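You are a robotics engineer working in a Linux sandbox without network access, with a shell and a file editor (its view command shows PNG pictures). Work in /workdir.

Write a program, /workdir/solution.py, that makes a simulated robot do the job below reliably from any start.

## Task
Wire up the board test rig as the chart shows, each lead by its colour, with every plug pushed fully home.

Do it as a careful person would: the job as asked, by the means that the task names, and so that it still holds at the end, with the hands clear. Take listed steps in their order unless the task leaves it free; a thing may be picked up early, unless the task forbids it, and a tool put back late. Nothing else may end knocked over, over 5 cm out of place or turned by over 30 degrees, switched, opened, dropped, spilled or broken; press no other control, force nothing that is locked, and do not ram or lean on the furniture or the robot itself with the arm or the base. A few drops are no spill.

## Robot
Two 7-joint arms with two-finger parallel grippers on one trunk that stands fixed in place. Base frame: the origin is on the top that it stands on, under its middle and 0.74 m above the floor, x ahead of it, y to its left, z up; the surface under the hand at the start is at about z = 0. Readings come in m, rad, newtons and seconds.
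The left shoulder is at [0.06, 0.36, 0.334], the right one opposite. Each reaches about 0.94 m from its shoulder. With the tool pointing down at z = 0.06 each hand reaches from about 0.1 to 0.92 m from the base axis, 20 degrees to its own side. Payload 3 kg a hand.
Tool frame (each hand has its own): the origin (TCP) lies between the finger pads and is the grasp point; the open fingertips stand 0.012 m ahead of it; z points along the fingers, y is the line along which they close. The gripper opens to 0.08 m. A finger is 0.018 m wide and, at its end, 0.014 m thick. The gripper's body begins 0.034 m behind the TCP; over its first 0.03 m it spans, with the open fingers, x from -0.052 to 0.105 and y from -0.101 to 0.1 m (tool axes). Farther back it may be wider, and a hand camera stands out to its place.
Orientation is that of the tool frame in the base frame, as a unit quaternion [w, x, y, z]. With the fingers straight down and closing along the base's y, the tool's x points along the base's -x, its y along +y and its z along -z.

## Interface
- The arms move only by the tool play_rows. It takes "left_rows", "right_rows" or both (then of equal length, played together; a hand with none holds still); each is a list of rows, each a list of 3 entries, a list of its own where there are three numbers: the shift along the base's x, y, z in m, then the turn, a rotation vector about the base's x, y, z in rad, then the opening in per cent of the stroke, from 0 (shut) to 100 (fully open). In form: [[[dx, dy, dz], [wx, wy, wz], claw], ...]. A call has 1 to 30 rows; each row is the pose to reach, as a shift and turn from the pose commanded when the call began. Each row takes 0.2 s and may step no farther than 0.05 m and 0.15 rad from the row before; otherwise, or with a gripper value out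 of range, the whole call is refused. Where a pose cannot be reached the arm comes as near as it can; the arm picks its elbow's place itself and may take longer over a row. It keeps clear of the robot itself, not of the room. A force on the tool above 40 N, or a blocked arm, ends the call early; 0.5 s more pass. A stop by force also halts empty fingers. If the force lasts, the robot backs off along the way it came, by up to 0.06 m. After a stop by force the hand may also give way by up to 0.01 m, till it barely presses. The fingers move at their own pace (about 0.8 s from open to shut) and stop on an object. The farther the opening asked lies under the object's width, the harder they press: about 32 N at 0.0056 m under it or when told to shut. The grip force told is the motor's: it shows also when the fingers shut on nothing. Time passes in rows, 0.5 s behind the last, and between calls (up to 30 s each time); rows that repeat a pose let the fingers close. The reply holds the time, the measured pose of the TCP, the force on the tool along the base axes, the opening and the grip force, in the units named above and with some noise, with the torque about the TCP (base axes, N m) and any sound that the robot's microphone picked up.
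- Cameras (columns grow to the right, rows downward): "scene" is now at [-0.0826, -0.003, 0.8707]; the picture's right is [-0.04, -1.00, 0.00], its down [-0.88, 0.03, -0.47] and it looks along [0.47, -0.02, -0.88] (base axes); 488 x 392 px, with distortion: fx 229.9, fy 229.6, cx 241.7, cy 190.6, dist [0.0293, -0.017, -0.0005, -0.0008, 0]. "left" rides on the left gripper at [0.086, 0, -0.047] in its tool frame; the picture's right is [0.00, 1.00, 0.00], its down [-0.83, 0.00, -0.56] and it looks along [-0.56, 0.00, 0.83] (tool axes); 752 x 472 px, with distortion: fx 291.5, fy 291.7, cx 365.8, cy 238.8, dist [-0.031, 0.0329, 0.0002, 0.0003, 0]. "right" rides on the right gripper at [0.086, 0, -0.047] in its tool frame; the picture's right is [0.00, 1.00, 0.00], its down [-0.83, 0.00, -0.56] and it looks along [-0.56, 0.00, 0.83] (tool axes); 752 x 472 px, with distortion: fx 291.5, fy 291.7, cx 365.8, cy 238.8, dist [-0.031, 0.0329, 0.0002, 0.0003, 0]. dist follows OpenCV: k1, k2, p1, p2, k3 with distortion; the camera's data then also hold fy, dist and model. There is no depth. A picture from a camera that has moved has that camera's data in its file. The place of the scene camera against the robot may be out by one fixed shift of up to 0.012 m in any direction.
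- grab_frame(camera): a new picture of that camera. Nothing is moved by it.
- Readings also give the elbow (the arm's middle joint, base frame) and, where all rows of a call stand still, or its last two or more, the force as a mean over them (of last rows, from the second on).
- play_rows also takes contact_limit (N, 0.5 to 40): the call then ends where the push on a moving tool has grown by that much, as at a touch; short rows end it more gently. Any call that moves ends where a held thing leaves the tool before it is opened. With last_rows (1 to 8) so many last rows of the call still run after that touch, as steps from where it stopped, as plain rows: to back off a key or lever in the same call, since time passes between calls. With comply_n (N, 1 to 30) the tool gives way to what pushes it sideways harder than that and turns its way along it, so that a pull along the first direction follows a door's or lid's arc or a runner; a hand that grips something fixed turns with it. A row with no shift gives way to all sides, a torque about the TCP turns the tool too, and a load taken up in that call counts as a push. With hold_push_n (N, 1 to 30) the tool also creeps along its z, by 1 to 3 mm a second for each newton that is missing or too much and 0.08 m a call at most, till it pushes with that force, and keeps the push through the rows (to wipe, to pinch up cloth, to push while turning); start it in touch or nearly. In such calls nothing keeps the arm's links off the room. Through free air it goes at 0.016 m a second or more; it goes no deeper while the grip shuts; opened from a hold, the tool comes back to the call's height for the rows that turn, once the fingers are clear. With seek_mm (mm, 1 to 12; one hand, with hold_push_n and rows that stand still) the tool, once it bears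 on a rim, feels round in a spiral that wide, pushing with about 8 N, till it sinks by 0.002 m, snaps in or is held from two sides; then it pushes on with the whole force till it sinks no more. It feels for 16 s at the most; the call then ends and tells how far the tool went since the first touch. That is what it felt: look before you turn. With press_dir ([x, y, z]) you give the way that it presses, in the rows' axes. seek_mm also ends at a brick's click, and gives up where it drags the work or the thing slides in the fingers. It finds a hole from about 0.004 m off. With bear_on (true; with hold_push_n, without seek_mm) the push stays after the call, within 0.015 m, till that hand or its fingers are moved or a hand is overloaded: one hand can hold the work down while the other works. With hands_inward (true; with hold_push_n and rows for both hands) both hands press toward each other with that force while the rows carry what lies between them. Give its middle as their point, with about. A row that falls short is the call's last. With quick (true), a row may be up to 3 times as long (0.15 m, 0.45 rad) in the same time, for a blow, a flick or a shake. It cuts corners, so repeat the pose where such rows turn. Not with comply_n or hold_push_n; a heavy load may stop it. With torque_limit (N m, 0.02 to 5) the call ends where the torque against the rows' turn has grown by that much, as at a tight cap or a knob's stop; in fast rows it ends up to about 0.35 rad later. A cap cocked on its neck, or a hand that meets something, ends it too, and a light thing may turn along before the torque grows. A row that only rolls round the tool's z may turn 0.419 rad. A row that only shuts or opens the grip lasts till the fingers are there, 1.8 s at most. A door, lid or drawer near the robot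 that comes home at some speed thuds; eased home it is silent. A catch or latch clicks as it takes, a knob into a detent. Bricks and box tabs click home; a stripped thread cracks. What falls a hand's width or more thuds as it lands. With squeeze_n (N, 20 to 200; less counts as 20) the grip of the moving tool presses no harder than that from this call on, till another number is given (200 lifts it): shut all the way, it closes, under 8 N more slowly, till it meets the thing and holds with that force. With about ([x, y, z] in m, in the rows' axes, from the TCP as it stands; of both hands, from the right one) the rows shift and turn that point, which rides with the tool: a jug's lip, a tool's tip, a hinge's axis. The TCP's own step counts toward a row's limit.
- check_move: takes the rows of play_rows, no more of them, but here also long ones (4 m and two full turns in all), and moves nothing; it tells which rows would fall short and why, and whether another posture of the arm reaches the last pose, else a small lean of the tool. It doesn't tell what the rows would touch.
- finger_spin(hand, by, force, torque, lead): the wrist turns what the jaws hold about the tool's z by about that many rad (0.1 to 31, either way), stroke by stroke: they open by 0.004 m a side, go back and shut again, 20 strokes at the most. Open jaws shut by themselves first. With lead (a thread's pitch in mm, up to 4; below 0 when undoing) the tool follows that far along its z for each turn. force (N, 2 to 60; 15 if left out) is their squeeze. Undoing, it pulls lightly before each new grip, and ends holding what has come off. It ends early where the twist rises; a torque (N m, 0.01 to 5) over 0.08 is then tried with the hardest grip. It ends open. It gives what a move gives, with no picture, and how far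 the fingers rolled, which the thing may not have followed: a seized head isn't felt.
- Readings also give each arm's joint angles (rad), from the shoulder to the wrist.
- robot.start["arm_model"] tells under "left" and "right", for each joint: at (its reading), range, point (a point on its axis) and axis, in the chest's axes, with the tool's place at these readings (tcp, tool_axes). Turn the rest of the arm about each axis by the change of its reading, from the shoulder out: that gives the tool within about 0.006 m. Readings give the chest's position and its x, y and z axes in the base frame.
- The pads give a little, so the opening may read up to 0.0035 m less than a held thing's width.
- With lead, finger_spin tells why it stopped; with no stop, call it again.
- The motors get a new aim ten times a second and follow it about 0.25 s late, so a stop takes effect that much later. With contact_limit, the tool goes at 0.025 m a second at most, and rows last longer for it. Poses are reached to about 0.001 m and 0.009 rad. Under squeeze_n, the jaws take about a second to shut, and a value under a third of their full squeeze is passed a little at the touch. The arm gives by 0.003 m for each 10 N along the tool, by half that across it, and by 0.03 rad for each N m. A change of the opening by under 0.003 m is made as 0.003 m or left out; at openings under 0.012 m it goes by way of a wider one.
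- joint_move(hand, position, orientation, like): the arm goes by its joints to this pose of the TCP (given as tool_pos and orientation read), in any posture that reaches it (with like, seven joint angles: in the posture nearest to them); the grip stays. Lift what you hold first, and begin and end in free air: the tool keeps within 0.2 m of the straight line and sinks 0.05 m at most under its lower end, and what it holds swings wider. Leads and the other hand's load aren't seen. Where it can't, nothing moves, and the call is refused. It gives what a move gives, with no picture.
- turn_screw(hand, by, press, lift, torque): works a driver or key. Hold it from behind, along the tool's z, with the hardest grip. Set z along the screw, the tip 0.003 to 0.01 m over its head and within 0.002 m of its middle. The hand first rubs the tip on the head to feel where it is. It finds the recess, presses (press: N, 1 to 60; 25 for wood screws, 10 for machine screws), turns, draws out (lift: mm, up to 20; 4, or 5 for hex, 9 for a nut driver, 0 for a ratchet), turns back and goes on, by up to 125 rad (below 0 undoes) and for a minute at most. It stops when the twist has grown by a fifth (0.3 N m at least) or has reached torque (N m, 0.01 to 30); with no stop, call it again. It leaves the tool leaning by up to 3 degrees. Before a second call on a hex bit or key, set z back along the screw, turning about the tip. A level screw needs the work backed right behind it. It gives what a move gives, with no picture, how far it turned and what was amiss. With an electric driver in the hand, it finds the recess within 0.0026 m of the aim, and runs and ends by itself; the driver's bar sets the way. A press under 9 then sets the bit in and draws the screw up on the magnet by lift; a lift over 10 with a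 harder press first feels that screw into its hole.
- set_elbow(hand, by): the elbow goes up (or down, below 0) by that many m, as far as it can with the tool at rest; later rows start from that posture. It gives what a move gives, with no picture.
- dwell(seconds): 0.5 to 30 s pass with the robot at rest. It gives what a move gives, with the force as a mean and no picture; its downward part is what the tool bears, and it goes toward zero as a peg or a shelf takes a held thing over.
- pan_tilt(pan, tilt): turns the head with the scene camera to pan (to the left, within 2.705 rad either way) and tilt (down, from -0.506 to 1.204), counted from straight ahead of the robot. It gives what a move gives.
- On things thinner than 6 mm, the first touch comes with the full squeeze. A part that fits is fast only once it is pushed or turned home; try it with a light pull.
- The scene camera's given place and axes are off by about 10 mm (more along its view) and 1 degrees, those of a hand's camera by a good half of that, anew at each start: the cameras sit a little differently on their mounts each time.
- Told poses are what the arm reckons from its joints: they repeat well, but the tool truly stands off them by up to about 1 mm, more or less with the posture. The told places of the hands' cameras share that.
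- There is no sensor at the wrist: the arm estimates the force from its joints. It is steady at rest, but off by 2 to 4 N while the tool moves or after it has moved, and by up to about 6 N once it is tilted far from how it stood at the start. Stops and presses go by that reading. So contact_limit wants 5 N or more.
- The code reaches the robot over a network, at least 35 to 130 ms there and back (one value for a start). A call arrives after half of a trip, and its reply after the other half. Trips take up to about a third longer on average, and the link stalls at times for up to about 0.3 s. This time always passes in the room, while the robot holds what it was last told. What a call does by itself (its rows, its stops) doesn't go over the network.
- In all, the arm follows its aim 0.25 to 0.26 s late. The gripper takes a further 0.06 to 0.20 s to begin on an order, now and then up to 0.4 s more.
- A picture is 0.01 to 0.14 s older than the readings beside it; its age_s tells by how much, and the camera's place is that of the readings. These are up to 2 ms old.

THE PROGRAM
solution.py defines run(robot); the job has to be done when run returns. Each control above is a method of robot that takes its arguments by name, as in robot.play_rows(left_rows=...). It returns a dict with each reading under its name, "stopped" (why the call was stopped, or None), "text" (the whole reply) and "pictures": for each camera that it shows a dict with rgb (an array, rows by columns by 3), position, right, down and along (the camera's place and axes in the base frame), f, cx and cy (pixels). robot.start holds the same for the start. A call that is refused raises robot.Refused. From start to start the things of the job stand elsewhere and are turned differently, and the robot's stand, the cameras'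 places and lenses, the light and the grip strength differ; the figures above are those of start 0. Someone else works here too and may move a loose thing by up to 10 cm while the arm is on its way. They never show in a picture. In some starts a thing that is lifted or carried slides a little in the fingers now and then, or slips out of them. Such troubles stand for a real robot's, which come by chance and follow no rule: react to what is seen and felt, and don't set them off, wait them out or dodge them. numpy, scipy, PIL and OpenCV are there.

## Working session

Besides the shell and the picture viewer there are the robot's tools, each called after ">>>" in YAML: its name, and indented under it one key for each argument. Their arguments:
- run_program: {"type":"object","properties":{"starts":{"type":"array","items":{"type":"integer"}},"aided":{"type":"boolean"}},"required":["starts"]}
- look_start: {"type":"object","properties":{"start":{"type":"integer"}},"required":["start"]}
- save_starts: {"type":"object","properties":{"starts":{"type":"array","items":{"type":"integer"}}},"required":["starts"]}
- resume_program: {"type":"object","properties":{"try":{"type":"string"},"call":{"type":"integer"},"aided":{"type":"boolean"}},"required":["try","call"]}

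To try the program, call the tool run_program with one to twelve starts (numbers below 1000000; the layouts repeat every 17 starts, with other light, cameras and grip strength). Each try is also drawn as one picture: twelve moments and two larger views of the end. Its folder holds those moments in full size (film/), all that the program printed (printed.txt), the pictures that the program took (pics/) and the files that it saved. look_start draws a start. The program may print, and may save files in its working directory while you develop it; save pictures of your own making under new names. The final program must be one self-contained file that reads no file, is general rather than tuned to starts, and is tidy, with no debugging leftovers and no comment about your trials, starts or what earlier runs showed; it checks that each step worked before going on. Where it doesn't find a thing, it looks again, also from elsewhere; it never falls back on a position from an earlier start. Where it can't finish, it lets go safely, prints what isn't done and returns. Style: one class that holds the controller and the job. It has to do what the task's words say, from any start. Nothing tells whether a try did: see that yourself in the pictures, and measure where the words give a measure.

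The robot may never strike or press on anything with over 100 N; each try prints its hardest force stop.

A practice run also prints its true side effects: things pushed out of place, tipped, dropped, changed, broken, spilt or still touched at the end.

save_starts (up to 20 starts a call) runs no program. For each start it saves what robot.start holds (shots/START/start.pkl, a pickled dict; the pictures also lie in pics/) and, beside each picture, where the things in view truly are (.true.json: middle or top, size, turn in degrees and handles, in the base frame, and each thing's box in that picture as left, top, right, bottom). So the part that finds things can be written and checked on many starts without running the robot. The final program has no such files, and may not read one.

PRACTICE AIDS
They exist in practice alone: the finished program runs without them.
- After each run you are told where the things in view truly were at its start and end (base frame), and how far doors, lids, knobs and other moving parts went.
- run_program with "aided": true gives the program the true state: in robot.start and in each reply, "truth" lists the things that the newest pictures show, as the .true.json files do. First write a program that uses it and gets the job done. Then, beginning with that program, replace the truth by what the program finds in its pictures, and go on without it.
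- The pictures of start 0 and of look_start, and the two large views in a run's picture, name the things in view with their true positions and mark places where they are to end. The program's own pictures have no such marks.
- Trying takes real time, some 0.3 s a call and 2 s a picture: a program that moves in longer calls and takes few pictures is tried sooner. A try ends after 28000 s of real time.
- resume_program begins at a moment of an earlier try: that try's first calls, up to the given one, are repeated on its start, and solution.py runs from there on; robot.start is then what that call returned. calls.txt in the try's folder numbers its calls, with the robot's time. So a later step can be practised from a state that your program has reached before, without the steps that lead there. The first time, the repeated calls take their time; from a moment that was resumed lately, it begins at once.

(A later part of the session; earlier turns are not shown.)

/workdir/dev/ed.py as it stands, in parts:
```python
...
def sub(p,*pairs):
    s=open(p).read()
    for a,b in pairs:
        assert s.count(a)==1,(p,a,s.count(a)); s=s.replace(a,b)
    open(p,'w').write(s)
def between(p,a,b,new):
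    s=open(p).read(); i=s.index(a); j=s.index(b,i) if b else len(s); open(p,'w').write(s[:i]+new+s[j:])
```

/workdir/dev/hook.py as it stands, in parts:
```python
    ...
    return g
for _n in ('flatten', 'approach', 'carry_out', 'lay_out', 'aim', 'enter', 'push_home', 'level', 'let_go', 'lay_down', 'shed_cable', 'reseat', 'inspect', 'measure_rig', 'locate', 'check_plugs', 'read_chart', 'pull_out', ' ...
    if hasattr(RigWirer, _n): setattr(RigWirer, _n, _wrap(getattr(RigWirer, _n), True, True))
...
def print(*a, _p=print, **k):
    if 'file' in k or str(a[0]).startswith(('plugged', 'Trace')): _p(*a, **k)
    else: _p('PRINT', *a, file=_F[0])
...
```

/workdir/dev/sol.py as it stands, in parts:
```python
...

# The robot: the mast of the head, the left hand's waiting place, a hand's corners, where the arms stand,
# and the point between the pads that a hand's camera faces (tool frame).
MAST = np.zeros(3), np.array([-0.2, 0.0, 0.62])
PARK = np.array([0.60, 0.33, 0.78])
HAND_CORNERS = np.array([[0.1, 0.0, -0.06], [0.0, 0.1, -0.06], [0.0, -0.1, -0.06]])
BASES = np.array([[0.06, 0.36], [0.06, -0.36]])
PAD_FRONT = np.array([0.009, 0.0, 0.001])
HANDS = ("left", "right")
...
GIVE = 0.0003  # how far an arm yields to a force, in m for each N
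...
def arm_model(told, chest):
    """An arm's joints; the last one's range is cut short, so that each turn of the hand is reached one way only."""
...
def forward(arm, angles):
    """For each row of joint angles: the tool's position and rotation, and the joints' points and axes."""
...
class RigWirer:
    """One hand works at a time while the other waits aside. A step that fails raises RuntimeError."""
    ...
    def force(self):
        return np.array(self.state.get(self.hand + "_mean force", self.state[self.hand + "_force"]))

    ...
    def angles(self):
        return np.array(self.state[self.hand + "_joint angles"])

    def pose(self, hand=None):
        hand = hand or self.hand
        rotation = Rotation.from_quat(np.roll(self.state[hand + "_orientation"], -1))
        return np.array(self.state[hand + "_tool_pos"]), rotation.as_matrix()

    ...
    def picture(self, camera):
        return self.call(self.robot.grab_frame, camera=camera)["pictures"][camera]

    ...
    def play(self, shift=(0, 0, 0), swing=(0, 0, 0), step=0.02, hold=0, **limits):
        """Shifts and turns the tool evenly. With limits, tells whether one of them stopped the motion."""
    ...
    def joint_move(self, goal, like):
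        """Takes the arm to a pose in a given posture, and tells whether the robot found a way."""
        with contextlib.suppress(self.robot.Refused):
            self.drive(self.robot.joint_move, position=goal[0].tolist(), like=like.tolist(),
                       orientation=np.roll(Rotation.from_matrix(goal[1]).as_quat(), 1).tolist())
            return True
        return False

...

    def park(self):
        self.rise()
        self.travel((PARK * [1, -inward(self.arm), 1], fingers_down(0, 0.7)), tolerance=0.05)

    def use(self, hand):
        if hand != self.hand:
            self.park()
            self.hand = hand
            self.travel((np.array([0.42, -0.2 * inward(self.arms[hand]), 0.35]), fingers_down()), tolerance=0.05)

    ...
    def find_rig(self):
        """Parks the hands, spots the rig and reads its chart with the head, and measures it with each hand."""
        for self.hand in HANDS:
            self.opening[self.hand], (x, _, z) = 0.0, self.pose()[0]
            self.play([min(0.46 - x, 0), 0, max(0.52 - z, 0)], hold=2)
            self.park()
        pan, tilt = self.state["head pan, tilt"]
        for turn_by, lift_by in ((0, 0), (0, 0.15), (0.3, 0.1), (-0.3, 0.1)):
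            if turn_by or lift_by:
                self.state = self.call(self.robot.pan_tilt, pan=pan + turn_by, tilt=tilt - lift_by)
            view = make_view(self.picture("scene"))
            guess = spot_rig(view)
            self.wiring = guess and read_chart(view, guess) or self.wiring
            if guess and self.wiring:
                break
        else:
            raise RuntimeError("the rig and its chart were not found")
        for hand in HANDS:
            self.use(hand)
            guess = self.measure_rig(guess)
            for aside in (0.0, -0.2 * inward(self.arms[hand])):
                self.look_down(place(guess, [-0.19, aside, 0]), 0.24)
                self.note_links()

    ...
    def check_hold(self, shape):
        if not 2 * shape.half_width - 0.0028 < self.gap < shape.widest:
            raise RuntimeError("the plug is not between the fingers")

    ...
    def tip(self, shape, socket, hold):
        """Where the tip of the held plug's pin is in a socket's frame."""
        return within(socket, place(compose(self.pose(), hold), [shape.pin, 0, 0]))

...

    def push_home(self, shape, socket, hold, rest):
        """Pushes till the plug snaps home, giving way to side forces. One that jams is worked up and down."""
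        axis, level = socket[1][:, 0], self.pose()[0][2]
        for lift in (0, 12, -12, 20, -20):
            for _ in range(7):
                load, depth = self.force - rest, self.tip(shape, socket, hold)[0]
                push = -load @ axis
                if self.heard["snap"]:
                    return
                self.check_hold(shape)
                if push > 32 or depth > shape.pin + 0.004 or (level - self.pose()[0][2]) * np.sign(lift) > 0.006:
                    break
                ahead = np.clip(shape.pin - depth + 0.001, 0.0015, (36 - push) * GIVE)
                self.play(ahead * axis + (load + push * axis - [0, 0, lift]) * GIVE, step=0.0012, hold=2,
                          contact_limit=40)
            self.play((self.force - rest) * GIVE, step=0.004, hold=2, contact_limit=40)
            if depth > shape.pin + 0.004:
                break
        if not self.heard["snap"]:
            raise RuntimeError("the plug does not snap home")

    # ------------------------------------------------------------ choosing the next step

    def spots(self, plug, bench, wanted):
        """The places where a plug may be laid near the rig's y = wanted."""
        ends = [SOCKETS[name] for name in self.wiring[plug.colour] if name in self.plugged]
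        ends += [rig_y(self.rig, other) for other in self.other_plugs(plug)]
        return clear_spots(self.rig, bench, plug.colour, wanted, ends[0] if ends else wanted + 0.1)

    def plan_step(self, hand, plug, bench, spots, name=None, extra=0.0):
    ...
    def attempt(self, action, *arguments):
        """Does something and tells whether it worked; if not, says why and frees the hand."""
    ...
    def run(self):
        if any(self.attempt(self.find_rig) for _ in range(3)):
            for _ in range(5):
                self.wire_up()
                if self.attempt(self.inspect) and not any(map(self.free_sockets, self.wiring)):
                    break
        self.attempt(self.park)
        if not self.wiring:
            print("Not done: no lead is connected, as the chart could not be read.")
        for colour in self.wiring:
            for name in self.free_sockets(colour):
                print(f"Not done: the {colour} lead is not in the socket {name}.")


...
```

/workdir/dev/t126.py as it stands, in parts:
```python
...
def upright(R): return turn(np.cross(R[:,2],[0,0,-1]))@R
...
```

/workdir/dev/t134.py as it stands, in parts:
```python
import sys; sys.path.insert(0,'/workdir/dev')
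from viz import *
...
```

```bash
cd /workdir && python3 - <<'E'
import sys; sys.path.insert(0,'/workdir/dev')
from ed import *
between('h_job.py','    def push_home(self','    # ------------------------------------------------------------ choosing the next step','''    def shove(self, axis, rest, ahead, lift=0):
        """Pushes the held plug ahead and gives way to the side forces on it, but for a wanted lift."""
        load = self.force - rest
        self.play(ahead * axis + (load - (load @ axis) * axis - [0, 0, lift]) * GIVE, step=0.0012, hold=2,
                  contact_limit=40)

    def push_home(self, shape, socket, hold, rest):
        """Pushes till the plug snaps in, and seats it. One that jams is worked up and down."""
        axis, level = socket[1][:, 0], self.pose()[0][2]
        for lift in (0, 12, -12, 20, -20):
            for _ in range(7):
                push, depth = (rest - self.force) @ axis, self.tip(shape, socket, hold)[0]
                if self.heard["snap"]:
                    return self.seat(axis, rest)
                self.check_hold(shape)
                if push > 32 or depth > shape.pin + 0.004 or (level - self.pose()[0][2]) * np.sign(lift) > 0.006:
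                    break
                self.shove(axis, rest, np.clip(shape.pin - depth + 0.001, 0.0015, (36 - push) * GIVE), lift)
            self.play((self.force - rest) * GIVE, step=0.004, hold=2, contact_limit=40)
            if depth > shape.pin + 0.004:
                break
        if not self.heard["snap"]:
            raise RuntimeError("the plug does not snap home")
        self.seat(axis, rest)

    def seat(self, axis, rest):
        """The snap comes a little before the end stop: pushes on till the plug withstands a much greater force."""
        wanted = np.clip((rest - self.force) @ axis + 11, 26, 33)
        for _ in range(6):
            missing = wanted - (rest - self.force) @ axis
            if missing < 2.5:
                return
            self.shove(axis, rest, missing * GIVE)
        raise RuntimeError("the plug does not come to its end stop")

''')
sub('h_job.py',('''    def park(self):
''','''    def unfold(self):
        """Draws the hand back and up, and turns the shoulder round for the work while the upper arm stands upright."""
        self.opening[self.hand], (x, _, z) = 0.0, self.pose()[0]
        self.play([min(0.46 - x, 0), 0, max(0.52 - z, 0)], hold=2)
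        for angle in (self.angles[0], 2.0):
            like = UPRIGHT + [angle, 0, -angle, 0, 0, 0, 0]
            positions, rotations, _, _ = forward(self.arm, like[None])
            self.joint_move((positions[0], rotations[0]), like)

    def park(self):
'''),('''            self.opening[self.hand], (x, _, z) = 0.0, self.pose()[0]
            self.play([min(0.46 - x, 0), 0, max(0.52 - z, 0)], hold=2)
            self.park()
''','''            self.park()
'''),('''        if any(self.attempt(self.find_rig) for _ in range(3)):
''','''        for self.hand in HANDS:
            self.attempt(self.unfold)
        if any(self.attempt(self.find_rig) for _ in range(3)):
'''))
sub('a_head.py',('''# The robot: the mast of the head, the left hand's waiting place, a hand's corners, where the arms stand,
# and the point between the pads that a hand's camera faces (tool frame).
''','''# The robot: the mast of the head, the left hand's waiting place, joint angles with the upper arm upright,
# a hand's corners, where the arms stand, and the point between the pads that a hand's camera faces (tool frame).
'''),('''PARK = np.array([0.60, 0.33, 0.78])
''','''PARK = np.array([0.60, 0.33, 0.78])
UPRIGHT = np.array([0.0, 0.0, 0.05, 0.95, 0.0, 1.8, 0.0])
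'''))
E
sed -i "s/'push_home', 'level'/'push_home', 'seat', 'level'/" dev/hook.py
cat > /tmp/ex.py <<'E'

def _exp(self):
    for self.hand in HANDS: self.attempt(self.unfold)
    for self.hand in HANDS: self.park()
    self.picture('scene')
RigWirer.run = _exp
E
sh dev/mk.sh /tmp/ex.py; cat > /tmp/k.py <<'E'
import sys,pickle,glob; sys.path.insert(0,'/workdir/dev')
from sol import *
np.set_printoptions(precision=2,suppress=True,linewidth=220)
S=pickle.load(open('/workdir/shots/0/start.pkl','rb'))
arm=arm_model(S['arm_model']['left'],np.array(S['chest position']))
for a,b in (([0.1,-0.46,0.08,2.05,0.03,1.55,0.18],UPRIGHT+[.1,0,-.1,0,0,0,0]),([0.75,-0.3,0.08,1.9,0.03,1.55,0.8],UPRIGHT+[.75,0,-.75,0,0,0,0]),(UPRIGHT+[2,0,-2,0,0,0,0],[2.075,0.351,-2.335,1.374,0.393,1.312,-0.166])):
    a=np.array(a); W=a+np.linspace(0,1,6)[:,None]*(b-a); t,R,P,A=forward(arm,W)
    for k in range(6): print(t[k],R[k][:,2],P[k,3],P[k,5])
    print()
E
python3 /tmp/k.py
```

```text
[0.46 0.28 0.52] [ 0.    0.01 -1.  ] [-0.01  0.36  0.65] [0.37 0.29 0.73]
[0.49 0.28 0.58] [ 0.08 -0.02 -1.  ] [0.02 0.36 0.66] [0.39 0.3  0.78]
[0.52 0.29 0.64] [ 0.15 -0.03 -0.99] [0.05 0.36 0.66] [0.4  0.31 0.83]
[0.54 0.31 0.69] [ 0.23 -0.04 -0.97] [0.08 0.36 0.66] [0.41 0.32 0.87]
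[0.56 0.32 0.74] [ 0.31 -0.03 -0.95] [0.11 0.36 0.66] [0.41 0.33 0.91]
[0.57 0.33 0.78] [ 0.38 -0.02 -0.92] [0.14 0.36 0.65] [0.41 0.34 0.94]

[0.36 0.02 0.52] [-0.01  0.   -1.  ] [0.04 0.37 0.66] [0.31 0.08 0.73]
[0.44 0.06 0.58] [ 0.03 -0.08 -1.  ] [0.07 0.36 0.66] [0.36 0.13 0.78]
[0.5  0.12 0.63] [ 0.1  -0.12 -0.99] [0.09 0.36 0.66] [0.4  0.19 0.83]
[0.54 0.19 0.68] [ 0.19 -0.13 -0.97] [0.11 0.36 0.66] [0.42 0.25 0.87]
[0.57 0.27 0.73] [ 0.28 -0.1  -0.95] [0.13 0.36 0.65] [0.42 0.3  0.9 ]
[0.57 0.33 0.78] [ 0.38 -0.02 -0.92] [0.14 0.36 0.65] [0.41 0.34 0.94]

[0.57 0.33 0.78] [ 0.38 -0.02 -0.92] [0.14 0.36 0.65] [0.41 0.34 0.94]
[0.58 0.32 0.78] [ 0.42 -0.02 -0.91] [0.13 0.34 0.65] [0.41 0.33 0.93]
[0.59 0.32 0.77] [ 0.47 -0.01 -0.88] [0.12 0.33 0.65] [0.42 0.32 0.91]
[0.6  0.31 0.77] [ 0.52 -0.01 -0.85] [0.11 0.31 0.65] [0.41 0.31 0.9 ]
[0.6  0.32 0.77] [ 0.58 -0.01 -0.82] [0.1  0.3  0.65] [0.41 0.31 0.89]
[0.6  0.33 0.78] [ 0.64 -0.   -0.77] [0.09 0.28 0.65] [0.4  0.32 0.88]
```

>>> run_program:
  starts: [208,157,191,0,14,5,9,16]
  aided: true

```text
start 208: the program ran to its end; ended at 33 s after 13 calls; force stops 0; side effects: none; picture: runs/048_start208/film.png
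truly, at the start (base frame, m): black rig lead middle [0.249, 0.271, 0.003]; black test plug middle [0.357, 0.323, 0.006], turned -74.0 degrees; black test plug middle [0.368, 0.283, 0.006], turned -74.0 degrees; red rig lead middle [0.161, 0.125, 0.003]; red test plug middle [0.277, 0.158, 0.006], turned -84.0 degrees; red test plug middle [0.281, 0.116, 0.006], turned -84.0 degrees; green rig lead middle [0.245, 0.064, 0.003]; green test plug middle [0.357, 0.105, 0.006], turned -80.0 degrees; green test plug middle [0.364, 0.063, 0.006], turned -80.0 degrees; yellow rig lead middle [0.255, -0.012, 0.002]; yellow test plug middle [0.37, -0.006, 0.006], turned -87.0 degrees; yellow test plug middle [0.372, -0.048, 0.006], turned -87.0 degrees; white rig lead middle [0.18, -0.08, 0.002]; white test plug middle [0.293, -0.049, 0.005], turned -85.0 degrees; white test plug middle [0.297, -0.091, 0.005], turned -85.0 degrees; blue rig lead middle [0.286, -0.261, 0.003]
truly, at the end (base frame, m): black rig lead middle [0.249, 0.271, 0.003]; black test plug middle [0.357, 0.323, 0.006], turned -74.0 degrees; black test plug middle [0.368, 0.283, 0.006], turned -74.0 degrees; red rig lead middle [0.161, 0.125, 0.003]; red test plug middle [0.277, 0.158, 0.006], turned -84.0 degrees; red test plug middle [0.281, 0.116, 0.006], turned -84.0 degrees; green rig lead middle [0.245, 0.064, 0.003]; green test plug middle [0.357, 0.105, 0.006], turned -80.0 degrees; green test plug middle [0.364, 0.063, 0.006], turned -80.0 degrees; yellow rig lead middle [0.255, -0.012, 0.002]; yellow test plug middle [0.37, -0.006, 0.006], turned -87.0 degrees; yellow test plug middle [0.372, -0.048, 0.006], turned -87.0 degrees; white rig lead middle [0.18, -0.08, 0.002]; white test plug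 middle [0.293, -0.049, 0.005], turned -85.0 degrees; white test plug middle [0.297, -0.091, 0.005], turned -85.0 degrees; blue rig lead middle [0.286, -0.261, 0.003]
plugged 0 t 32.7 calls 13

start 157: the program ran to its end; ended at 34 s after 13 calls; force stops 0; side effects: none; picture: runs/048_start157/film.png
truly, at the start (base frame, m): black rig lead middle [0.249, 0.271, 0.003]; black test plug middle [0.357, 0.323, 0.006], turned -74.0 degrees; black test plug middle [0.368, 0.283, 0.006], turned -74.0 degrees; red rig lead middle [0.161, 0.125, 0.003]; red test plug middle [0.277, 0.158, 0.006], turned -84.0 degrees; red test plug middle [0.281, 0.116, 0.006], turned -84.0 degrees; green rig lead middle [0.245, 0.064, 0.003]; green test plug middle [0.357, 0.105, 0.006], turned -80.0 degrees; green test plug middle [0.364, 0.063, 0.006], turned -80.0 degrees; yellow rig lead middle [0.255, -0.012, 0.002]; yellow test plug middle [0.37, -0.006, 0.006], turned -87.0 degrees; white rig lead middle [0.18, -0.08, 0.002]; white test plug middle [0.293, -0.049, 0.005], turned -85.0 degrees; white test plug middle [0.297, -0.091, 0.005], turned -85.0 degrees; blue rig lead middle [0.286, -0.261, 0.003]; blue test plug middle [0.373, -0.179, 0.006], turned -57.0 degrees
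truly, at the end (base frame, m): black rig lead middle [0.249, 0.271, 0.003]; black test plug middle [0.357, 0.323, 0.006], turned -74.0 degrees; black test plug middle [0.368, 0.283, 0.006], turned -74.0 degrees; red rig lead middle [0.161, 0.125, 0.003]; red test plug middle [0.277, 0.158, 0.006], turned -84.0 degrees; red test plug middle [0.281, 0.116, 0.006], turned -84.0 degrees; green rig lead middle [0.245, 0.064, 0.003]; green test plug middle [0.357, 0.105, 0.006], turned -80.0 degrees; green test plug middle [0.364, 0.063, 0.006], turned -80.0 degrees; yellow rig lead middle [0.255, -0.012, 0.002]; yellow test plug middle [0.37, -0.006, 0.006], turned -87.0 degrees; yellow test plug middle [0.372, -0.048, 0.006], turned -87.0 degrees; white rig lead middle [0.18, -0.08, 0.002]; white test plug middle [0.293, -0.049, 0.005], turned -85.0 degrees; white test plug middle [0.297, -0.091, 0.005], turned -85.0 degrees; blue rig lead middle [0.286, -0.261, 0.003]
plugged 0 t 33.9 calls 13

start 191: the program ran to its end; ended at 30 s after 13 calls; force stops 0; side effects: none; picture: runs/048_start191/film.png
truly, at the start (base frame, m): black rig lead middle [0.249, 0.271, 0.003]; red rig lead middle [0.161, 0.125, 0.003]; red test plug middle [0.277, 0.158, 0.006], turned -84.0 degrees; red test plug middle [0.281, 0.116, 0.006], turned -84.0 degrees; green rig lead middle [0.245, 0.064, 0.003]; yellow rig lead middle [0.255, -0.012, 0.002]; white rig lead middle [0.18, -0.08, 0.002]; white test plug middle [0.293, -0.049, 0.005], turned -85.0 degrees; white test plug middle [0.297, -0.091, 0.005], turned -85.0 degrees; blue rig lead middle [0.286, -0.261, 0.003]; blue test plug middle [0.396, -0.214, 0.006], turned -57.0 degrees
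truly, at the end (base frame, m): black rig lead middle [0.249, 0.271, 0.003]; red rig lead middle [0.161, 0.125, 0.003]; red test plug middle [0.277, 0.158, 0.006], turned -84.0 degrees; red test plug middle [0.281, 0.116, 0.006], turned -84.0 degrees; green rig lead middle [0.245, 0.064, 0.003]; yellow rig lead middle [0.255, -0.012, 0.002]; white rig lead middle [0.18, -0.08, 0.002]; white test plug middle [0.293, -0.049, 0.005], turned -85.0 degrees; white test plug middle [0.297, -0.091, 0.005], turned -85.0 degrees; blue rig lead middle [0.286, -0.261, 0.003]
plugged 0 t 30.2 calls 13

start 0: the program ran to its end; ended at 33 s after 13 calls; force stops 0; side effects: none; picture: runs/048_start0/film.png
truly, at the start (base frame, m): black rig lead middle [0.313, 0.361, 0.003]; black test plug middle [0.429, 0.333, 0.006], turned -114.0 degrees; black test plug middle [0.412, 0.295, 0.006], turned -114.0 degrees; red rig lead middle [0.297, 0.137, 0.003]; red test plug middle [0.388, 0.215, 0.006], turned -59.0 degrees; red test plug middle [0.409, 0.179, 0.006], turned -59.0 degrees; green rig lead middle [0.249, -0.031, 0.003]; green test plug middle [0.336, 0.053, 0.006], turned -58.0 degrees; green test plug middle [0.356, 0.018, 0.006], turned -55.0 degrees; yellow rig lead middle [0.249, -0.067, 0.003]; yellow test plug middle [0.37, -0.033, 0.006], turned -76.0 degrees; yellow test plug middle [0.363, -0.068, 0.006], turned -82.0 degrees; white rig lead middle [0.317, -0.169, 0.002]; white test plug middle [0.423, -0.118, 0.005], turned -75.0 degrees; white test plug middle [0.434, -0.158, 0.005], turned -75.0 degrees; blue rig lead middle [0.246, -0.308, 0.003]
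truly, at the end (base frame, m): black rig lead middle [0.313, 0.361, 0.003]; black test plug middle [0.429, 0.333, 0.006], turned -114.0 degrees; black test plug middle [0.412, 0.295, 0.006], turned -114.0 degrees; red rig lead middle [0.297, 0.137, 0.003]; red test plug middle [0.388, 0.215, 0.006], turned -59.0 degrees; red test plug middle [0.409, 0.179, 0.006], turned -59.0 degrees; green rig lead middle [0.249, -0.031, 0.003]; green test plug middle [0.336, 0.053, 0.006], turned -58.0 degrees; green test plug middle [0.356, 0.018, 0.006], turned -55.0 degrees; yellow rig lead middle [0.249, -0.067, 0.003]; yellow test plug middle [0.37, -0.033, 0.006], turned -76.0 degrees; yellow test plug middle [0.363, -0.068, 0.006], turned -82.0 degrees; white rig lead middle [0.317, -0.169, 0.002]; white test plug middle [0.423, -0.118, 0.005], turned -75.0 degrees; white test plug middle [0.434, -0.158, 0.005], turned -75.0 degrees; blue rig lead middle [0.246, -0.308, 0.003]
plugged 0 t 32.4 calls 13

start 14: the program ran to its end; ended at 32 s after 13 calls; force stops 0; side effects: none; picture: runs/048_start14/film.png
truly, at the start (base frame, m): black rig lead middle [0.176, 0.088, 0.003]; black test plug middle [0.262, 0.172, 0.006], turned -57.0 degrees; black test plug middle [0.286, 0.137, 0.006], turned -56.0 degrees; red rig lead middle [0.265, 0.017, 0.004]; red test plug middle [0.37, 0.074, 0.006], turned -75.0 degrees; red test plug middle [0.385, 0.035, 0.006], turned -70.0 degrees; green rig lead middle [0.199, 0.016, 0.005]; green test plug middle [0.311, -0.027, 0.006], turned -121.0 degrees; green test plug middle [0.289, -0.062, 0.006], turned -126.0 degrees; yellow rig lead middle [0.248, -0.074, 0.003]; yellow test plug middle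 [0.362, -0.112, 0.006], turned -118.0 degrees; yellow test plug middle [0.343, -0.149, 0.006], turned -119.0 degrees; white rig lead middle [0.216, -0.19, 0.002]; white test plug middle [0.333, -0.203, 0.005], turned -106.0 degrees; white test plug middle [0.321, -0.243, 0.005], turned -106.0 degrees; blue rig lead middle [0.248, -0.311, 0.003]
truly, at the end (base frame, m): black rig lead middle [0.176, 0.088, 0.003]; black test plug middle [0.262, 0.172, 0.006], turned -57.0 degrees; black test plug middle [0.286, 0.137, 0.006], turned -56.0 degrees; red rig lead middle [0.265, 0.017, 0.004]; red test plug middle [0.37, 0.074, 0.006], turned -75.0 degrees; red test plug middle [0.385, 0.035, 0.006], turned -70.0 degrees; green rig lead middle [0.199, 0.016, 0.005]; green test plug middle [0.311, -0.027, 0.006], turned -121.0 degrees; green test plug middle [0.289, -0.062, 0.006], turned -126.0 degrees; yellow rig lead middle [0.248, -0.074, 0.003]; yellow test plug middle [0.362, -0.112, 0.006], turned -118.0 degrees; yellow test plug middle [0.343, -0.149, 0.006], turned -119.0 degrees; white rig lead middle [0.216, -0.19, 0.002]; white test plug middle [0.333, -0.203, 0.005], turned -106.0 degrees; white test plug middle [0.321, -0.243, 0.005], turned -106.0 degrees; blue rig lead middle [0.248, -0.311, 0.003]
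plugged 0 t 31.7 calls 13

start 5: the program ran to its end; ended at 32 s after 13 calls; force stops 0; side effects: none; picture: runs/048_start5/film.png
truly, at the start (base frame, m): black rig lead middle [0.28, 0.311, 0.003]; red rig lead middle [0.218, 0.153, 0.003]; green rig lead middle [0.305, 0.099, 0.002]; green test plug middle [0.414, 0.155, 0.006], turned -82.0 degrees; green test plug middle [0.42, 0.113, 0.006], turned -82.0 degrees; yellow rig lead middle [0.317, -0.01, 0.003]; yellow test plug middle [0.412, 0.064, 0.006], turned -62.0 degrees; yellow test plug middle [0.431, 0.027, 0.006], turned -62.0 degrees; white rig lead middle [0.309, -0.129, 0.002]; white test plug middle [0.427, -0.134, 0.005], turned -102.0 degrees; white test plug middle [0.418, -0.175, 0.005], turned -102.0 degrees; blue rig lead middle [0.264, -0.314, 0.003]
truly, at the end (base frame, m): black rig lead middle [0.28, 0.311, 0.003]; red rig lead middle [0.218, 0.153, 0.003]; green rig lead middle [0.305, 0.099, 0.002]; yellow rig lead middle [0.317, -0.01, 0.003]; white rig lead middle [0.309, -0.129, 0.002]; white test plug middle [0.427, -0.134, 0.005], turned -102.0 degrees; blue rig lead middle [0.264, -0.314, 0.003]
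plugged 0 t 32.3 calls 13

start 9: the program ran to its end; ended at 32 s after 13 calls; force stops 0; side effects: none; picture: runs/048_start9/film.png
truly, at the start (base frame, m): black rig lead middle [0.303, 0.312, 0.005]; black test plug middle [0.404, 0.378, 0.006], turned -71.0 degrees; black test plug middle [0.421, 0.334, 0.006], turned -65.0 degrees; red rig lead middle [0.326, 0.29, 0.003]; red test plug middle [0.444, 0.262, 0.006], turned -113.0 degrees; red test plug middle [0.426, 0.224, 0.006], turned -111.0 degrees; green rig lead middle [0.24, 0.143, 0.003]; green test plug middle [0.352, 0.186, 0.006], turned -79.0 degrees; green test plug middle [0.36, 0.144, 0.006], turned -79.0 degrees; yellow rig lead middle [0.239, 0.012, 0.004]; yellow test plug middle [0.34, 0.086, 0.006], turned -62.0 degrees; yellow test plug middle [0.343, 0.055, 0.006], turned -60.0 degrees; white rig lead middle [0.26, -0.019, 0.003]; white test plug middle [0.38, -0.008, 0.005], turned -95.0 degrees; white test plug middle [0.37, -0.05, 0.005], turned -91.0 degrees; blue rig lead middle [0.309, -0.126, 0.003]
truly, at the end (base frame, m): black rig lead middle [0.303, 0.312, 0.005]; black test plug middle [0.404, 0.378, 0.006], turned -71.0 degrees; black test plug middle [0.421, 0.334, 0.006], turned -65.0 degrees; red rig lead middle [0.326, 0.29, 0.003]; red test plug middle [0.444, 0.262, 0.006], turned -113.0 degrees; red test plug middle [0.426, 0.224, 0.006], turned -111.0 degrees; green rig lead middle [0.24, 0.143, 0.003]; green test plug middle [0.352, 0.186, 0.006], turned -79.0 degrees; green test plug middle [0.36, 0.144, 0.006], turned -79.0 degrees; yellow rig lead middle [0.239, 0.012, 0.004]; yellow test plug middle [0.34, 0.086, 0.006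], turned -62.0 degrees; yellow test plug middle [0.343, 0.055, 0.006], turned -60.0 degrees; white rig lead middle [0.26, -0.019, 0.003]; white test plug middle [0.38, -0.008, 0.005], turned -95.0 degrees; white test plug middle [0.37, -0.05, 0.005], turned -91.0 degrees; blue rig lead middle [0.309, -0.126, 0.003]
plugged 0 t 31.7 calls 13

start 16: the program ran to its end; ended at 31 s after 13 calls; force stops 0; side effects: none; picture: runs/048_start16/film.png
truly, at the start (base frame, m): black rig lead middle [0.24, 0.087, 0.003]; black test plug middle [0.322, 0.173, 0.006], turned -54.0 degrees; black test plug middle [0.347, 0.14, 0.006], turned -54.0 degrees; red rig lead middle [0.268, 0.0, 0.003]; red test plug middle [0.361, 0.076, 0.006], turned -61.0 degrees; red test plug middle [0.382, 0.04, 0.006], turned -61.0 degrees; green rig lead middle [0.257, -0.081, 0.003]; green test plug middle [0.354, -0.011, 0.006], turned -64.0 degrees; green test plug middle [0.372, -0.049, 0.006], turned -64.0 degrees; yellow rig lead middle [0.321, -0.162, 0.003]; yellow test plug middle [0.431, -0.114, 0.006], turned -76.0 degrees; yellow test plug middle [0.441, -0.155, 0.006], turned -76.0 degrees; white rig lead middle [0.263, -0.238, 0.002]; white test plug middle [0.38, -0.247, 0.005], turned -104.0 degrees; white test plug middle [0.369, -0.287, 0.005], turned -104.0 degrees; blue rig lead middle [0.321, -0.332, 0.003]
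truly, at the end (base frame, m): black rig lead middle [0.24, 0.087, 0.003]; black test plug middle [0.322, 0.173, 0.006], turned -54.0 degrees; black test plug middle [0.347, 0.14, 0.006], turned -54.0 degrees; red rig lead middle [0.268, 0.0, 0.003]; red test plug middle [0.361, 0.076, 0.006], turned -61.0 degrees; red test plug middle [0.382, 0.04, 0.006], turned -61.0 degrees; green rig lead middle [0.257, -0.081, 0.003]; green test plug middle [0.354, -0.011, 0.006], turned -64.0 degrees; green test plug middle [0.372, -0.049, 0.006], turned -64.0 degrees; yellow rig lead middle [0.321, -0.162, 0.003]; yellow test plug middle [0.431, -0.114, 0.006], turned -76.0 degrees; yellow test plug middle [0.441, -0.155, 0.006], turned -76.0 degrees; white rig lead middle [0.263, -0.238, 0.002]; white test plug middle [0.38, -0.247, 0.005], turned -104.0 degrees; white test plug middle [0.369, -0.287, 0.005], turned -104.0 degrees; blue rig lead middle [0.321, -0.332, 0.003]
plugged 0 t 31.0 calls 13
```

```bash
cd /workdir && for s in 208 157 191 0; do echo == $s; sed 's/  */ /g' runs/048_start$s/notes.txt | cut -c1-150; done; grep -c "REFUSED\|STOP" runs/048_*/notes.txt
```

```text
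== 208
 #1 play_ l t4 [-56.1 0. 235.4] -> [459.9 388.9 519.7] F [ 0.3 0.3 -1. ] g0.0 q 
 #2 joint l t6 -> [566.6 334.2 783. ] F [ 0.5 0. -1.4] g0.0 q [-0. 0. 0.1 0.9 -0. 1.8 0. ] 
 #3 joint l t10 -> [566.9 334.6 782.7] F [-0.5 0.1 -0.4] g0.0 q [-0. 0. 0.1 0.9 0. 1.8 -0. ] 
 #4 play_ r t13 [-77. 0. 192.8] -> [ 460. -157.2 519.6] F [ 0.9 0. -1.2] g0.0 q 
 #5 joint r t16 -> [ 566.8 -335.1 782.9] F [-0.1 0.4 -1.7] g0.0 q [ 0.2 0. -0.1 0.9 0. 1.8 -0. ] 
 #6 joint r t20 -> [ 566.4 -334.6 783.2] F [-0.2 0.2 -1.6] g0.0 q [ 0.2 0. -0.1 0.9 0. 1.8 0. ] 
 #7 joint l t22 -> [577.5 333.2 781.8] F [ 0. 0.2 -0.4] g0.0 q [ 0.9 -0.1 -0.7 1.1 -0.2 1.6 0.1] 
 #8 joint l t25 -> [588.8 331.8 780.9] F [-0.1 -0.5 -1.2] g0.0 q [ 1.8 0.4 -2.2 1.2 0.5 1.5 -0.2] 
 #9 joint l t26 -> [600.3 330.3 779.7] F [-1.5 -0.5 -0.5] g0.0 q [ 2.1 0.3 -2.3 1.4 0.4 1.3 -0.2] 
 #10 joint r t28 -> [ 577.3 -332.7 782.1] F [-0.3 0.9 -0.2] g0.0 q [ 0.9 -0.1 -0.8 1.1 -0.2 1.6 0.1] 
 #11 joint r t32 -> [ 588.2 -331.7 781.3] F [-0.5 -0.6 -0.7] g0.0 q [ 1.8 0.4 -2.2 1.2 0.5 1.5 -0.2] 
 #12 joint r t33 -> [ 600.2 -330. 779.7] F [-1.1 -0.1 -0.3] g0.0 q [ 2.1 0.4 -2.3 1.4 0.4 1.3 -0.2] 
 #13 PIC
== 157
 #1 play_ l t4 [-83. 0. 234.4] -> [459.8 395.7 520.1] F [ 1.3 -0.9 -1.6] g0.0 q 
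 #2 joint l t6 -> [566.4 334.8 782.5] F [-1.4 -1.5 -0.4] g0.0 q [ 0. 0. 0. 0.9 -0. 1.8 0. ] 
 #3 joint l t11 -> [565.9 334.8 783.1] F [ 0. -0.7 0.1] g0.0 q [ 0. -0. 0. 1. 0. 1.8 0. ] 
 #4 play_ r t14 [-84.3 0. 232.7] -> [ 459.8 -129. 519.8] F [ 0. 0.1 -0.6] g0.0 q 
 #5 joint r t17 -> [ 566.9 -334.8 783.2] F [0.5 2.7 0.2] g0.0 q [ 0.2 0. -0.1 0.9 0. 1.8 -0. ] 
 #6 joint r t20 -> [ 566.5 -335.1 783.1] F [-0.1 2.5 0.3] g0.0 q [ 0.2 0. -0.1 0.9 0. 1.8 -0. ] 
 #7 joint l t23 -> [577.6 333.1 781.2] F [ 1.3 1.7 -1.4] g0.0 q [ 0.9 -0.1 -0.7 1.1 -0.2 1.6 0.1] 
 #8 joint l t26 -> [589. 331.6 780.7] F [-1.3 -0.1 -1. ] g0.0 q [ 1.8 0.4 -2.2 1.3 0.5 1.5 -0.2] 
 #9 joint l t28 -> [599.5 330.1 780. ] F [-1.1 0.2 0.4] g0.0 q [ 2.1 0.4 -2.3 1.4 0.4 1.3 -0.2] 
 #10 joint r t30 -> [ 577.5 -333.4 781.6] F [-0.1 2.2 -0.4] g0.0 q [ 0.9 -0.1 -0.7 1.1 -0.2 1.6 0.1] 
 #11 joint r t33 -> [ 588.8 -331.9 781.6] F [ 0.7 1.3 -0.8] g0.0 q [ 1.8 0.4 -2.2 1.2 0.5 1.5 -0.2] 
 #12 joint r t34 -> [ 600.4 -330.5 780.2] F [ 0.5 1.7 -0.5] g0.0 q [ 2.1 0.3 -2.3 1.4 0.4 1.3 -0.2] 
 #13 PIC
== 191
 #1 play_ l t3 [-103.4 0. 162.7] -> [459.5 274.1 519.9] F [-0.6 -1.1 0.5] g0.0 q 
 #2 joint l t6 -> [567.3 335.3 782.5] F [-0.9 -0.1 1.8] g0.0 q [ 0.1 0. -0. 0.9 0. 1.8 0. ] 
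 #3 joint l t9 -> [566.1 334.1 782.8] F [-0.5 0.6 2.1] g0.0 q [ 0.1 0. -0. 0.9 0. 1.8 0. ] 
 #4 play_ r t12 [-52.7 0. 151. ] -> [460.3 -94.7 520.4] F [-0.8 -0.6 0.5] g0.0 q 
 #5 joint r t14 -> [ 566.5 -335.1 782.6] F [-2.1 -1. 1.7] g0.0 q [ 0.2 -0. -0.2 1. 0. 1.8 0. ] 
 #6 joint r t18 -> [ 566.5 -334.7 782.5] F [-2.1 -1.1 1.8] g0.0 q [ 0.2 -0. -0.2 1. 0. 1.8 0. ] 
 #7 joint l t20 -> [577.4 332.2 781.6] F [-1.1 -0.7 1.3] g0.0 q [ 0.9 -0.1 -0.7 1.1 -0.1 1.6 0.1] 
 #8 joint l t23 -> [588.9 331.4 781.1] F [-0.5 -0.3 1.6] g0.0 q [ 1.8 0.4 -2.2 1.2 0.5 1.5 -0.2] 
 #9 joint l t24 -> [600.1 329.7 780. ] F [-1.5 -0.4 2.6] g0.0 q [ 2.1 0.3 -2.3 1.4 0.4 1.3 -0.2] 
 #10 joint r t26 -> [ 577.2 -332.7 781.8] F [-1.8 -0.7 1.7] g0.0 q [ 0.9 -0.1 -0.8 1.1 -0.2 1.6 0.1] 
 #11 joint r t29 -> [ 589.3 -331.7 781.3] F [-2.7 0.8 1.6] g0.0 q [ 1.8 0.4 -2.2 1.2 0.5 1.5 -0.2] 
 #12 joint r t30 -> [ 599.5 -330. 780.2] F [-2.7 0.2 0.8] g0.0 q [ 2.1 0.4 -2.3 1.4 0.4 1.3 -0.2] 
 #13 PIC
== 0
 #1 play_ l t4 [-85.9 0. 238.2] -> [460. 332.4 519.5] F [ 1.2 -1.1 0.8] g0.0 q 
 #2 joint l t6 -> [566.9 335.5 782.5] F [0.1 0. 1. ] g0.0 q [ 0. 0. 0. 0.9 0. 1.8 -0. ] 
 #3 joint l t10 -> [566.6 334.4 782.7] F [0.1 0.4 1.6] g0.0 q [0. 0. 0. 0.9 0. 1.8 0. ] 
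 #4 play_ r t13 [-111.1 0. 148.8] -> [ 460. -181.4 519.4] F [ 1.2 -0.1 0.5] g0.0 q 
 #5 joint r t16 -> [ 566.2 -334.5 782.7] F [-1.6 -1.1 0.1] g0.0 q [ 0.1 0. -0.1 0.9 0. 1.8 -0. ] 
 #6 joint r t19 -> [ 566.3 -334.2 782.4] F [-1.5 -0.3 0.5] g0.0 q [ 0.1 -0. -0.1 1. 0. 1.8 0. ] 
 #7 joint l t21 -> [577.6 333.2 781.4] F [0.1 0.1 2.3] g0.0 q [ 1. -0.1 -0.8 1.1 -0.2 1.6 0.1] 
 #8 joint l t25 -> [588.9 332.1 780.6] F [ 0.5 -0.2 1.6] g0.0 q [ 1.8 0.4 -2.2 1.2 0.5 1.5 -0.2] 
 #9 joint l t26 -> [600.2 330.2 780.2] F [-1.4 -0.2 2.7] g0.0 q [ 2.1 0.3 -2.3 1.4 0.4 1.3 -0.2] 
 #10 joint r t28 -> [ 577.2 -332.5 781.9] F [-2.8 -0.2 -0.1] g0.0 q [ 1. -0.1 -0.8 1.1 -0.2 1.6 0.1] 
 #11 joint r t31 -> [ 588.7 -331.3 780.9] F [-2.5 -0.9 -0.1] g0.0 q [ 1.8 0.4 -2.2 1.2 0.5 1.5 -0.2] 
 #12 joint r t32 -> [ 599.9 -329.7 780.4] F [-3.5 -1. 0.5] g0.0 q [ 2.1 0.4 -2.3 1.4 0.4 1.3 -0.2] 
 #13 PIC
runs/048_start0/notes.txt:0
runs/048_start14/notes.txt:0
runs/048_start157/notes.txt:0
runs/048_start16/notes.txt:0
runs/048_start191/notes.txt:0
runs/048_start208/notes.txt:0
runs/048_start5/notes.txt:0
runs/048_start9/notes.txt:0
```

```bash
cd /workdir && python3 - <<'E'
import sys; sys.path.insert(0,'/workdir/dev')
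from ed import *
sub('h_job.py',('''        """Draws the hand back and up, and turns the shoulder round for the work while the upper arm stands upright."""
''','''        """Draws the hand back and up, and turns the shoulder round for the work while the upper arm is upright."""
'''),('''        for angle in (self.angles[0], 2.0):
            like = UPRIGHT + [angle, 0, -angle, 0, 0, 0, 0]
            positions, rotations, _, _ = forward(self.arm, like[None])
            self.joint_move((positions[0], rotations[0]), like)
''','''        positions, rotations, _, _ = forward(self.arm, UNFOLDING)
        for position, rotation, like in zip(positions, rotations, UNFOLDING):
            self.joint_move((position, rotation), like)
'''))
sub('a_head.py',('joint angles with the upper arm upright,','the joint angles on an arm\'s first way there,'),('''UPRIGHT = np.array([0.0, 0.0, 0.05, 0.95, 0.0, 1.8, 0.0])
''','''UNFOLDING = np.array([[0.0, -0.05, 0.05, 1.05, 0.0, 1.7, 0.0], [2.1, 0.17, -2.2, 1.1, 0.2, 1.6, -0.1]])
'''))
E
sh dev/mk.sh /tmp/ex.py; cat > /tmp/k.py <<'E'
import sys,pickle,glob; sys.path.insert(0,'/workdir/dev')
from sol import *
np.set_printoptions(precision=2,suppress=True,linewidth=220)
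S=pickle.load(open('/workdir/shots/0/start.pkl','rb'))
arm=arm_model(S['arm_model']['left'],np.array(S['chest position']))
for a,b in (([0.1,-0.46,0.08,2.05,0.03,1.55,0.18],UNFOLDING[0]),UNFOLDING,(UNFOLDING[1],[2.075,0.351,-2.335,1.374,0.393,1.312,-0.166])):
    a=np.array(a); W=a+np.linspace(0,1,6)[:,None]*(b-a); t,R,P,A=forward(arm,W)
    for k in range(6): print(t[k],R[k][:,2],P[k,3],P[k,5])
    print()
E
python3 /tmp/k.py; awk 'length>120' dev/sol.py
```

```text
[0.46 0.28 0.52] [ 0.    0.01 -1.  ] [-0.01  0.36  0.65] [0.37 0.29 0.73]
[0.49 0.28 0.58] [ 0.09 -0.01 -1.  ] [0.02 0.36 0.66] [0.39 0.3  0.78]
[0.52 0.29 0.63] [ 0.17 -0.02 -0.98] [0.05 0.36 0.66] [0.4  0.31 0.82]
[0.55 0.3  0.69] [ 0.26 -0.03 -0.97] [0.07 0.35 0.66] [0.41 0.32 0.86]
[0.56 0.32 0.74] [ 0.35 -0.03 -0.94] [0.1  0.35 0.66] [0.41 0.33 0.9 ]
[0.57 0.33 0.78] [ 0.43 -0.02 -0.9 ] [0.13 0.36 0.65] [0.4  0.34 0.93]

[0.57 0.33 0.78] [ 0.43 -0.02 -0.9 ] [0.13 0.36 0.65] [0.4  0.34 0.93]
[0.6  0.34 0.76] [ 0.39 -0.05 -0.92] [0.14 0.36 0.65] [0.43 0.35 0.91]
[0.61 0.34 0.74] [ 0.38 -0.05 -0.93] [0.15 0.35 0.65] [0.45 0.35 0.9 ]
[0.62 0.32 0.74] [ 0.39 -0.03 -0.92] [0.15 0.34 0.65] [0.46 0.33 0.89]
[0.61 0.31 0.76] [ 0.43 -0.02 -0.9 ] [0.14 0.33 0.65] [0.44 0.32 0.9 ]
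[0.58 0.31 0.8 ] [ 0.51 -0.03 -0.86] [0.11 0.32 0.65] [0.4  0.31 0.93]

[0.58 0.31 0.8 ] [ 0.51 -0.03 -0.86] [0.11 0.32 0.65] [0.4  0.31 0.93]
[0.58 0.31 0.79] [ 0.54 -0.02 -0.84] [0.11 0.31 0.65] [0.4  0.31 0.92]
[0.59 0.31 0.79] [ 0.56 -0.02 -0.83] [0.1  0.31 0.65] [0.4  0.31 0.91]
[0.59 0.32 0.78] [ 0.59 -0.02 -0.81] [0.1  0.3  0.65] [0.4  0.31 0.9 ]
[0.6  0.32 0.78] [ 0.61 -0.01 -0.79] [0.09 0.29 0.65] [0.4  0.31 0.89]
[0.6  0.33 0.78] [ 0.64 -0.   -0.77] [0.09 0.28 0.65] [0.4  0.32 0.88]
```

>>> run_program:
  starts: [208,157,14]
  aided: true

```text
start 208: the program ran to its end; ended at 23 s after 9 calls; force stops 0; side effects: none; picture: runs/049_start208/film.png
truly, at the start (base frame, m): black rig lead middle [0.249, 0.271, 0.003]; black test plug middle [0.357, 0.323, 0.006], turned -74.0 degrees; black test plug middle [0.368, 0.283, 0.006], turned -74.0 degrees; red rig lead middle [0.161, 0.125, 0.003]; red test plug middle [0.277, 0.158, 0.006], turned -84.0 degrees; red test plug middle [0.281, 0.116, 0.006], turned -84.0 degrees; green rig lead middle [0.245, 0.064, 0.003]; green test plug middle [0.357, 0.105, 0.006], turned -80.0 degrees; green test plug middle [0.364, 0.063, 0.006], turned -80.0 degrees; yellow rig lead middle [0.255, -0.012, 0.002]; yellow test plug middle [0.37, -0.006, 0.006], turned -87.0 degrees; yellow test plug middle [0.372, -0.048, 0.006], turned -87.0 degrees; white rig lead middle [0.18, -0.08, 0.002]; white test plug middle [0.293, -0.049, 0.005], turned -85.0 degrees; white test plug middle [0.297, -0.091, 0.005], turned -85.0 degrees; blue rig lead middle [0.286, -0.261, 0.003]
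truly, at the end (base frame, m): black rig lead middle [0.249, 0.271, 0.003]; black test plug middle [0.357, 0.323, 0.006], turned -74.0 degrees; black test plug middle [0.368, 0.283, 0.006], turned -74.0 degrees; red rig lead middle [0.161, 0.125, 0.003]; red test plug middle [0.277, 0.158, 0.006], turned -84.0 degrees; red test plug middle [0.281, 0.116, 0.006], turned -84.0 degrees; green rig lead middle [0.245, 0.064, 0.003]; green test plug middle [0.357, 0.105, 0.006], turned -80.0 degrees; green test plug middle [0.364, 0.063, 0.006], turned -80.0 degrees; yellow rig lead middle [0.255, -0.012, 0.002]; yellow test plug middle [0.37, -0.006, 0.006], turned -87.0 degrees; yellow test plug middle [0.372, -0.048, 0.006], turned -87.0 degrees; white rig lead middle [0.18, -0.08, 0.002]; white test plug middle [0.293, -0.049, 0.005], turned -85.0 degrees; white test plug middle [0.297, -0.091, 0.005], turned -85.0 degrees; blue rig lead middle [0.286, -0.261, 0.003]
plugged 0 t 22.6 calls 9

start 157: the program ran to its end; ended at 23 s after 9 calls; force stops 0; side effects: none; picture: runs/049_start157/film.png
truly, at the start (base frame, m): black rig lead middle [0.249, 0.271, 0.003]; black test plug middle [0.357, 0.323, 0.006], turned -74.0 degrees; black test plug middle [0.368, 0.283, 0.006], turned -74.0 degrees; red rig lead middle [0.161, 0.125, 0.003]; red test plug middle [0.277, 0.158, 0.006], turned -84.0 degrees; red test plug middle [0.281, 0.116, 0.006], turned -84.0 degrees; green rig lead middle [0.245, 0.064, 0.003]; green test plug middle [0.357, 0.105, 0.006], turned -80.0 degrees; green test plug middle [0.364, 0.063, 0.006], turned -80.0 degrees; yellow rig lead middle [0.255, -0.012, 0.002]; yellow test plug middle [0.37,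 -0.006, 0.006], turned -87.0 degrees; white rig lead middle [0.18, -0.08, 0.002]; white test plug middle [0.293, -0.049, 0.005], turned -85.0 degrees; white test plug middle [0.297, -0.091, 0.005], turned -85.0 degrees; blue rig lead middle [0.286, -0.261, 0.003]; blue test plug middle [0.373, -0.179, 0.006], turned -57.0 degrees
truly, at the end (base frame, m): black rig lead middle [0.249, 0.271, 0.003]; black test plug middle [0.357, 0.323, 0.006], turned -74.0 degrees; black test plug middle [0.368, 0.283, 0.006], turned -74.0 degrees; red rig lead middle [0.161, 0.125, 0.003]; red test plug middle [0.277, 0.158, 0.006], turned -84.0 degrees; red test plug middle [0.281, 0.116, 0.006], turned -84.0 degrees; green rig lead middle [0.245, 0.064, 0.003]; green test plug middle [0.357, 0.105, 0.006], turned -80.0 degrees; green test plug middle [0.364, 0.063, 0.006], turned -80.0 degrees; yellow rig lead middle [0.255, -0.012, 0.002]; yellow test plug middle [0.37, -0.006, 0.006], turned -87.0 degrees; yellow test plug middle [0.372, -0.048, 0.006], turned -87.0 degrees; white rig lead middle [0.18, -0.08, 0.002]; white test plug middle [0.293, -0.049, 0.005], turned -85.0 degrees; white test plug middle [0.297, -0.091, 0.005], turned -85.0 degrees; blue rig lead middle [0.286, -0.261, 0.003]
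plugged 0 t 22.8 calls 9

start 14: the program ran to its end; ended at 22 s after 9 calls; force stops 0; side effects: none; picture: runs/049_start14/film.png
truly, at the start (base frame, m): black rig lead middle [0.176, 0.088, 0.003]; black test plug middle [0.262, 0.172, 0.006], turned -57.0 degrees; black test plug middle [0.286, 0.137, 0.006], turned -56.0 degrees; red rig lead middle [0.265, 0.017, 0.004]; red test plug middle [0.37, 0.074, 0.006], turned -75.0 degrees; red test plug middle [0.385, 0.035, 0.006], turned -70.0 degrees; green rig lead middle [0.199, 0.016, 0.005]; green test plug middle [0.311, -0.027, 0.006], turned -121.0 degrees; green test plug middle [0.289, -0.062, 0.006], turned -126.0 degrees; yellow rig lead middle [0.248, -0.074, 0.003]; yellow test plug middle [0.362, -0.112, 0.006], turned -118.0 degrees; yellow test plug middle [0.343, -0.149, 0.006], turned -119.0 degrees; white rig lead middle [0.216, -0.19, 0.002]; white test plug middle [0.333, -0.203, 0.005], turned -106.0 degrees; white test plug middle [0.321, -0.243, 0.005], turned -106.0 degrees; blue rig lead middle [0.248, -0.311, 0.003]
truly, at the end (base frame, m): black rig lead middle [0.176, 0.088, 0.003]; black test plug middle [0.262, 0.172, 0.006], turned -57.0 degrees; black test plug middle [0.286, 0.137, 0.006], turned -56.0 degrees; red rig lead middle [0.265, 0.017, 0.004]; red test plug middle [0.37, 0.074, 0.006], turned -75.0 degrees; red test plug middle [0.385, 0.035, 0.006], turned -70.0 degrees; green rig lead middle [0.199, 0.016, 0.005]; green test plug middle [0.311, -0.027, 0.006], turned -121.0 degrees; green test plug middle [0.289, -0.062, 0.006], turned -126.0 degrees; yellow rig lead middle [0.248, -0.074, 0.003]; yellow test plug middle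 [0.362, -0.112, 0.006], turned -118.0 degrees; yellow test plug middle [0.343, -0.149, 0.006], turned -119.0 degrees; white rig lead middle [0.216, -0.19, 0.002]; white test plug middle [0.333, -0.203, 0.005], turned -106.0 degrees; white test plug middle [0.321, -0.243, 0.005], turned -106.0 degrees; blue rig lead middle [0.248, -0.311, 0.003]
plugged 0 t 21.8 calls 9
```

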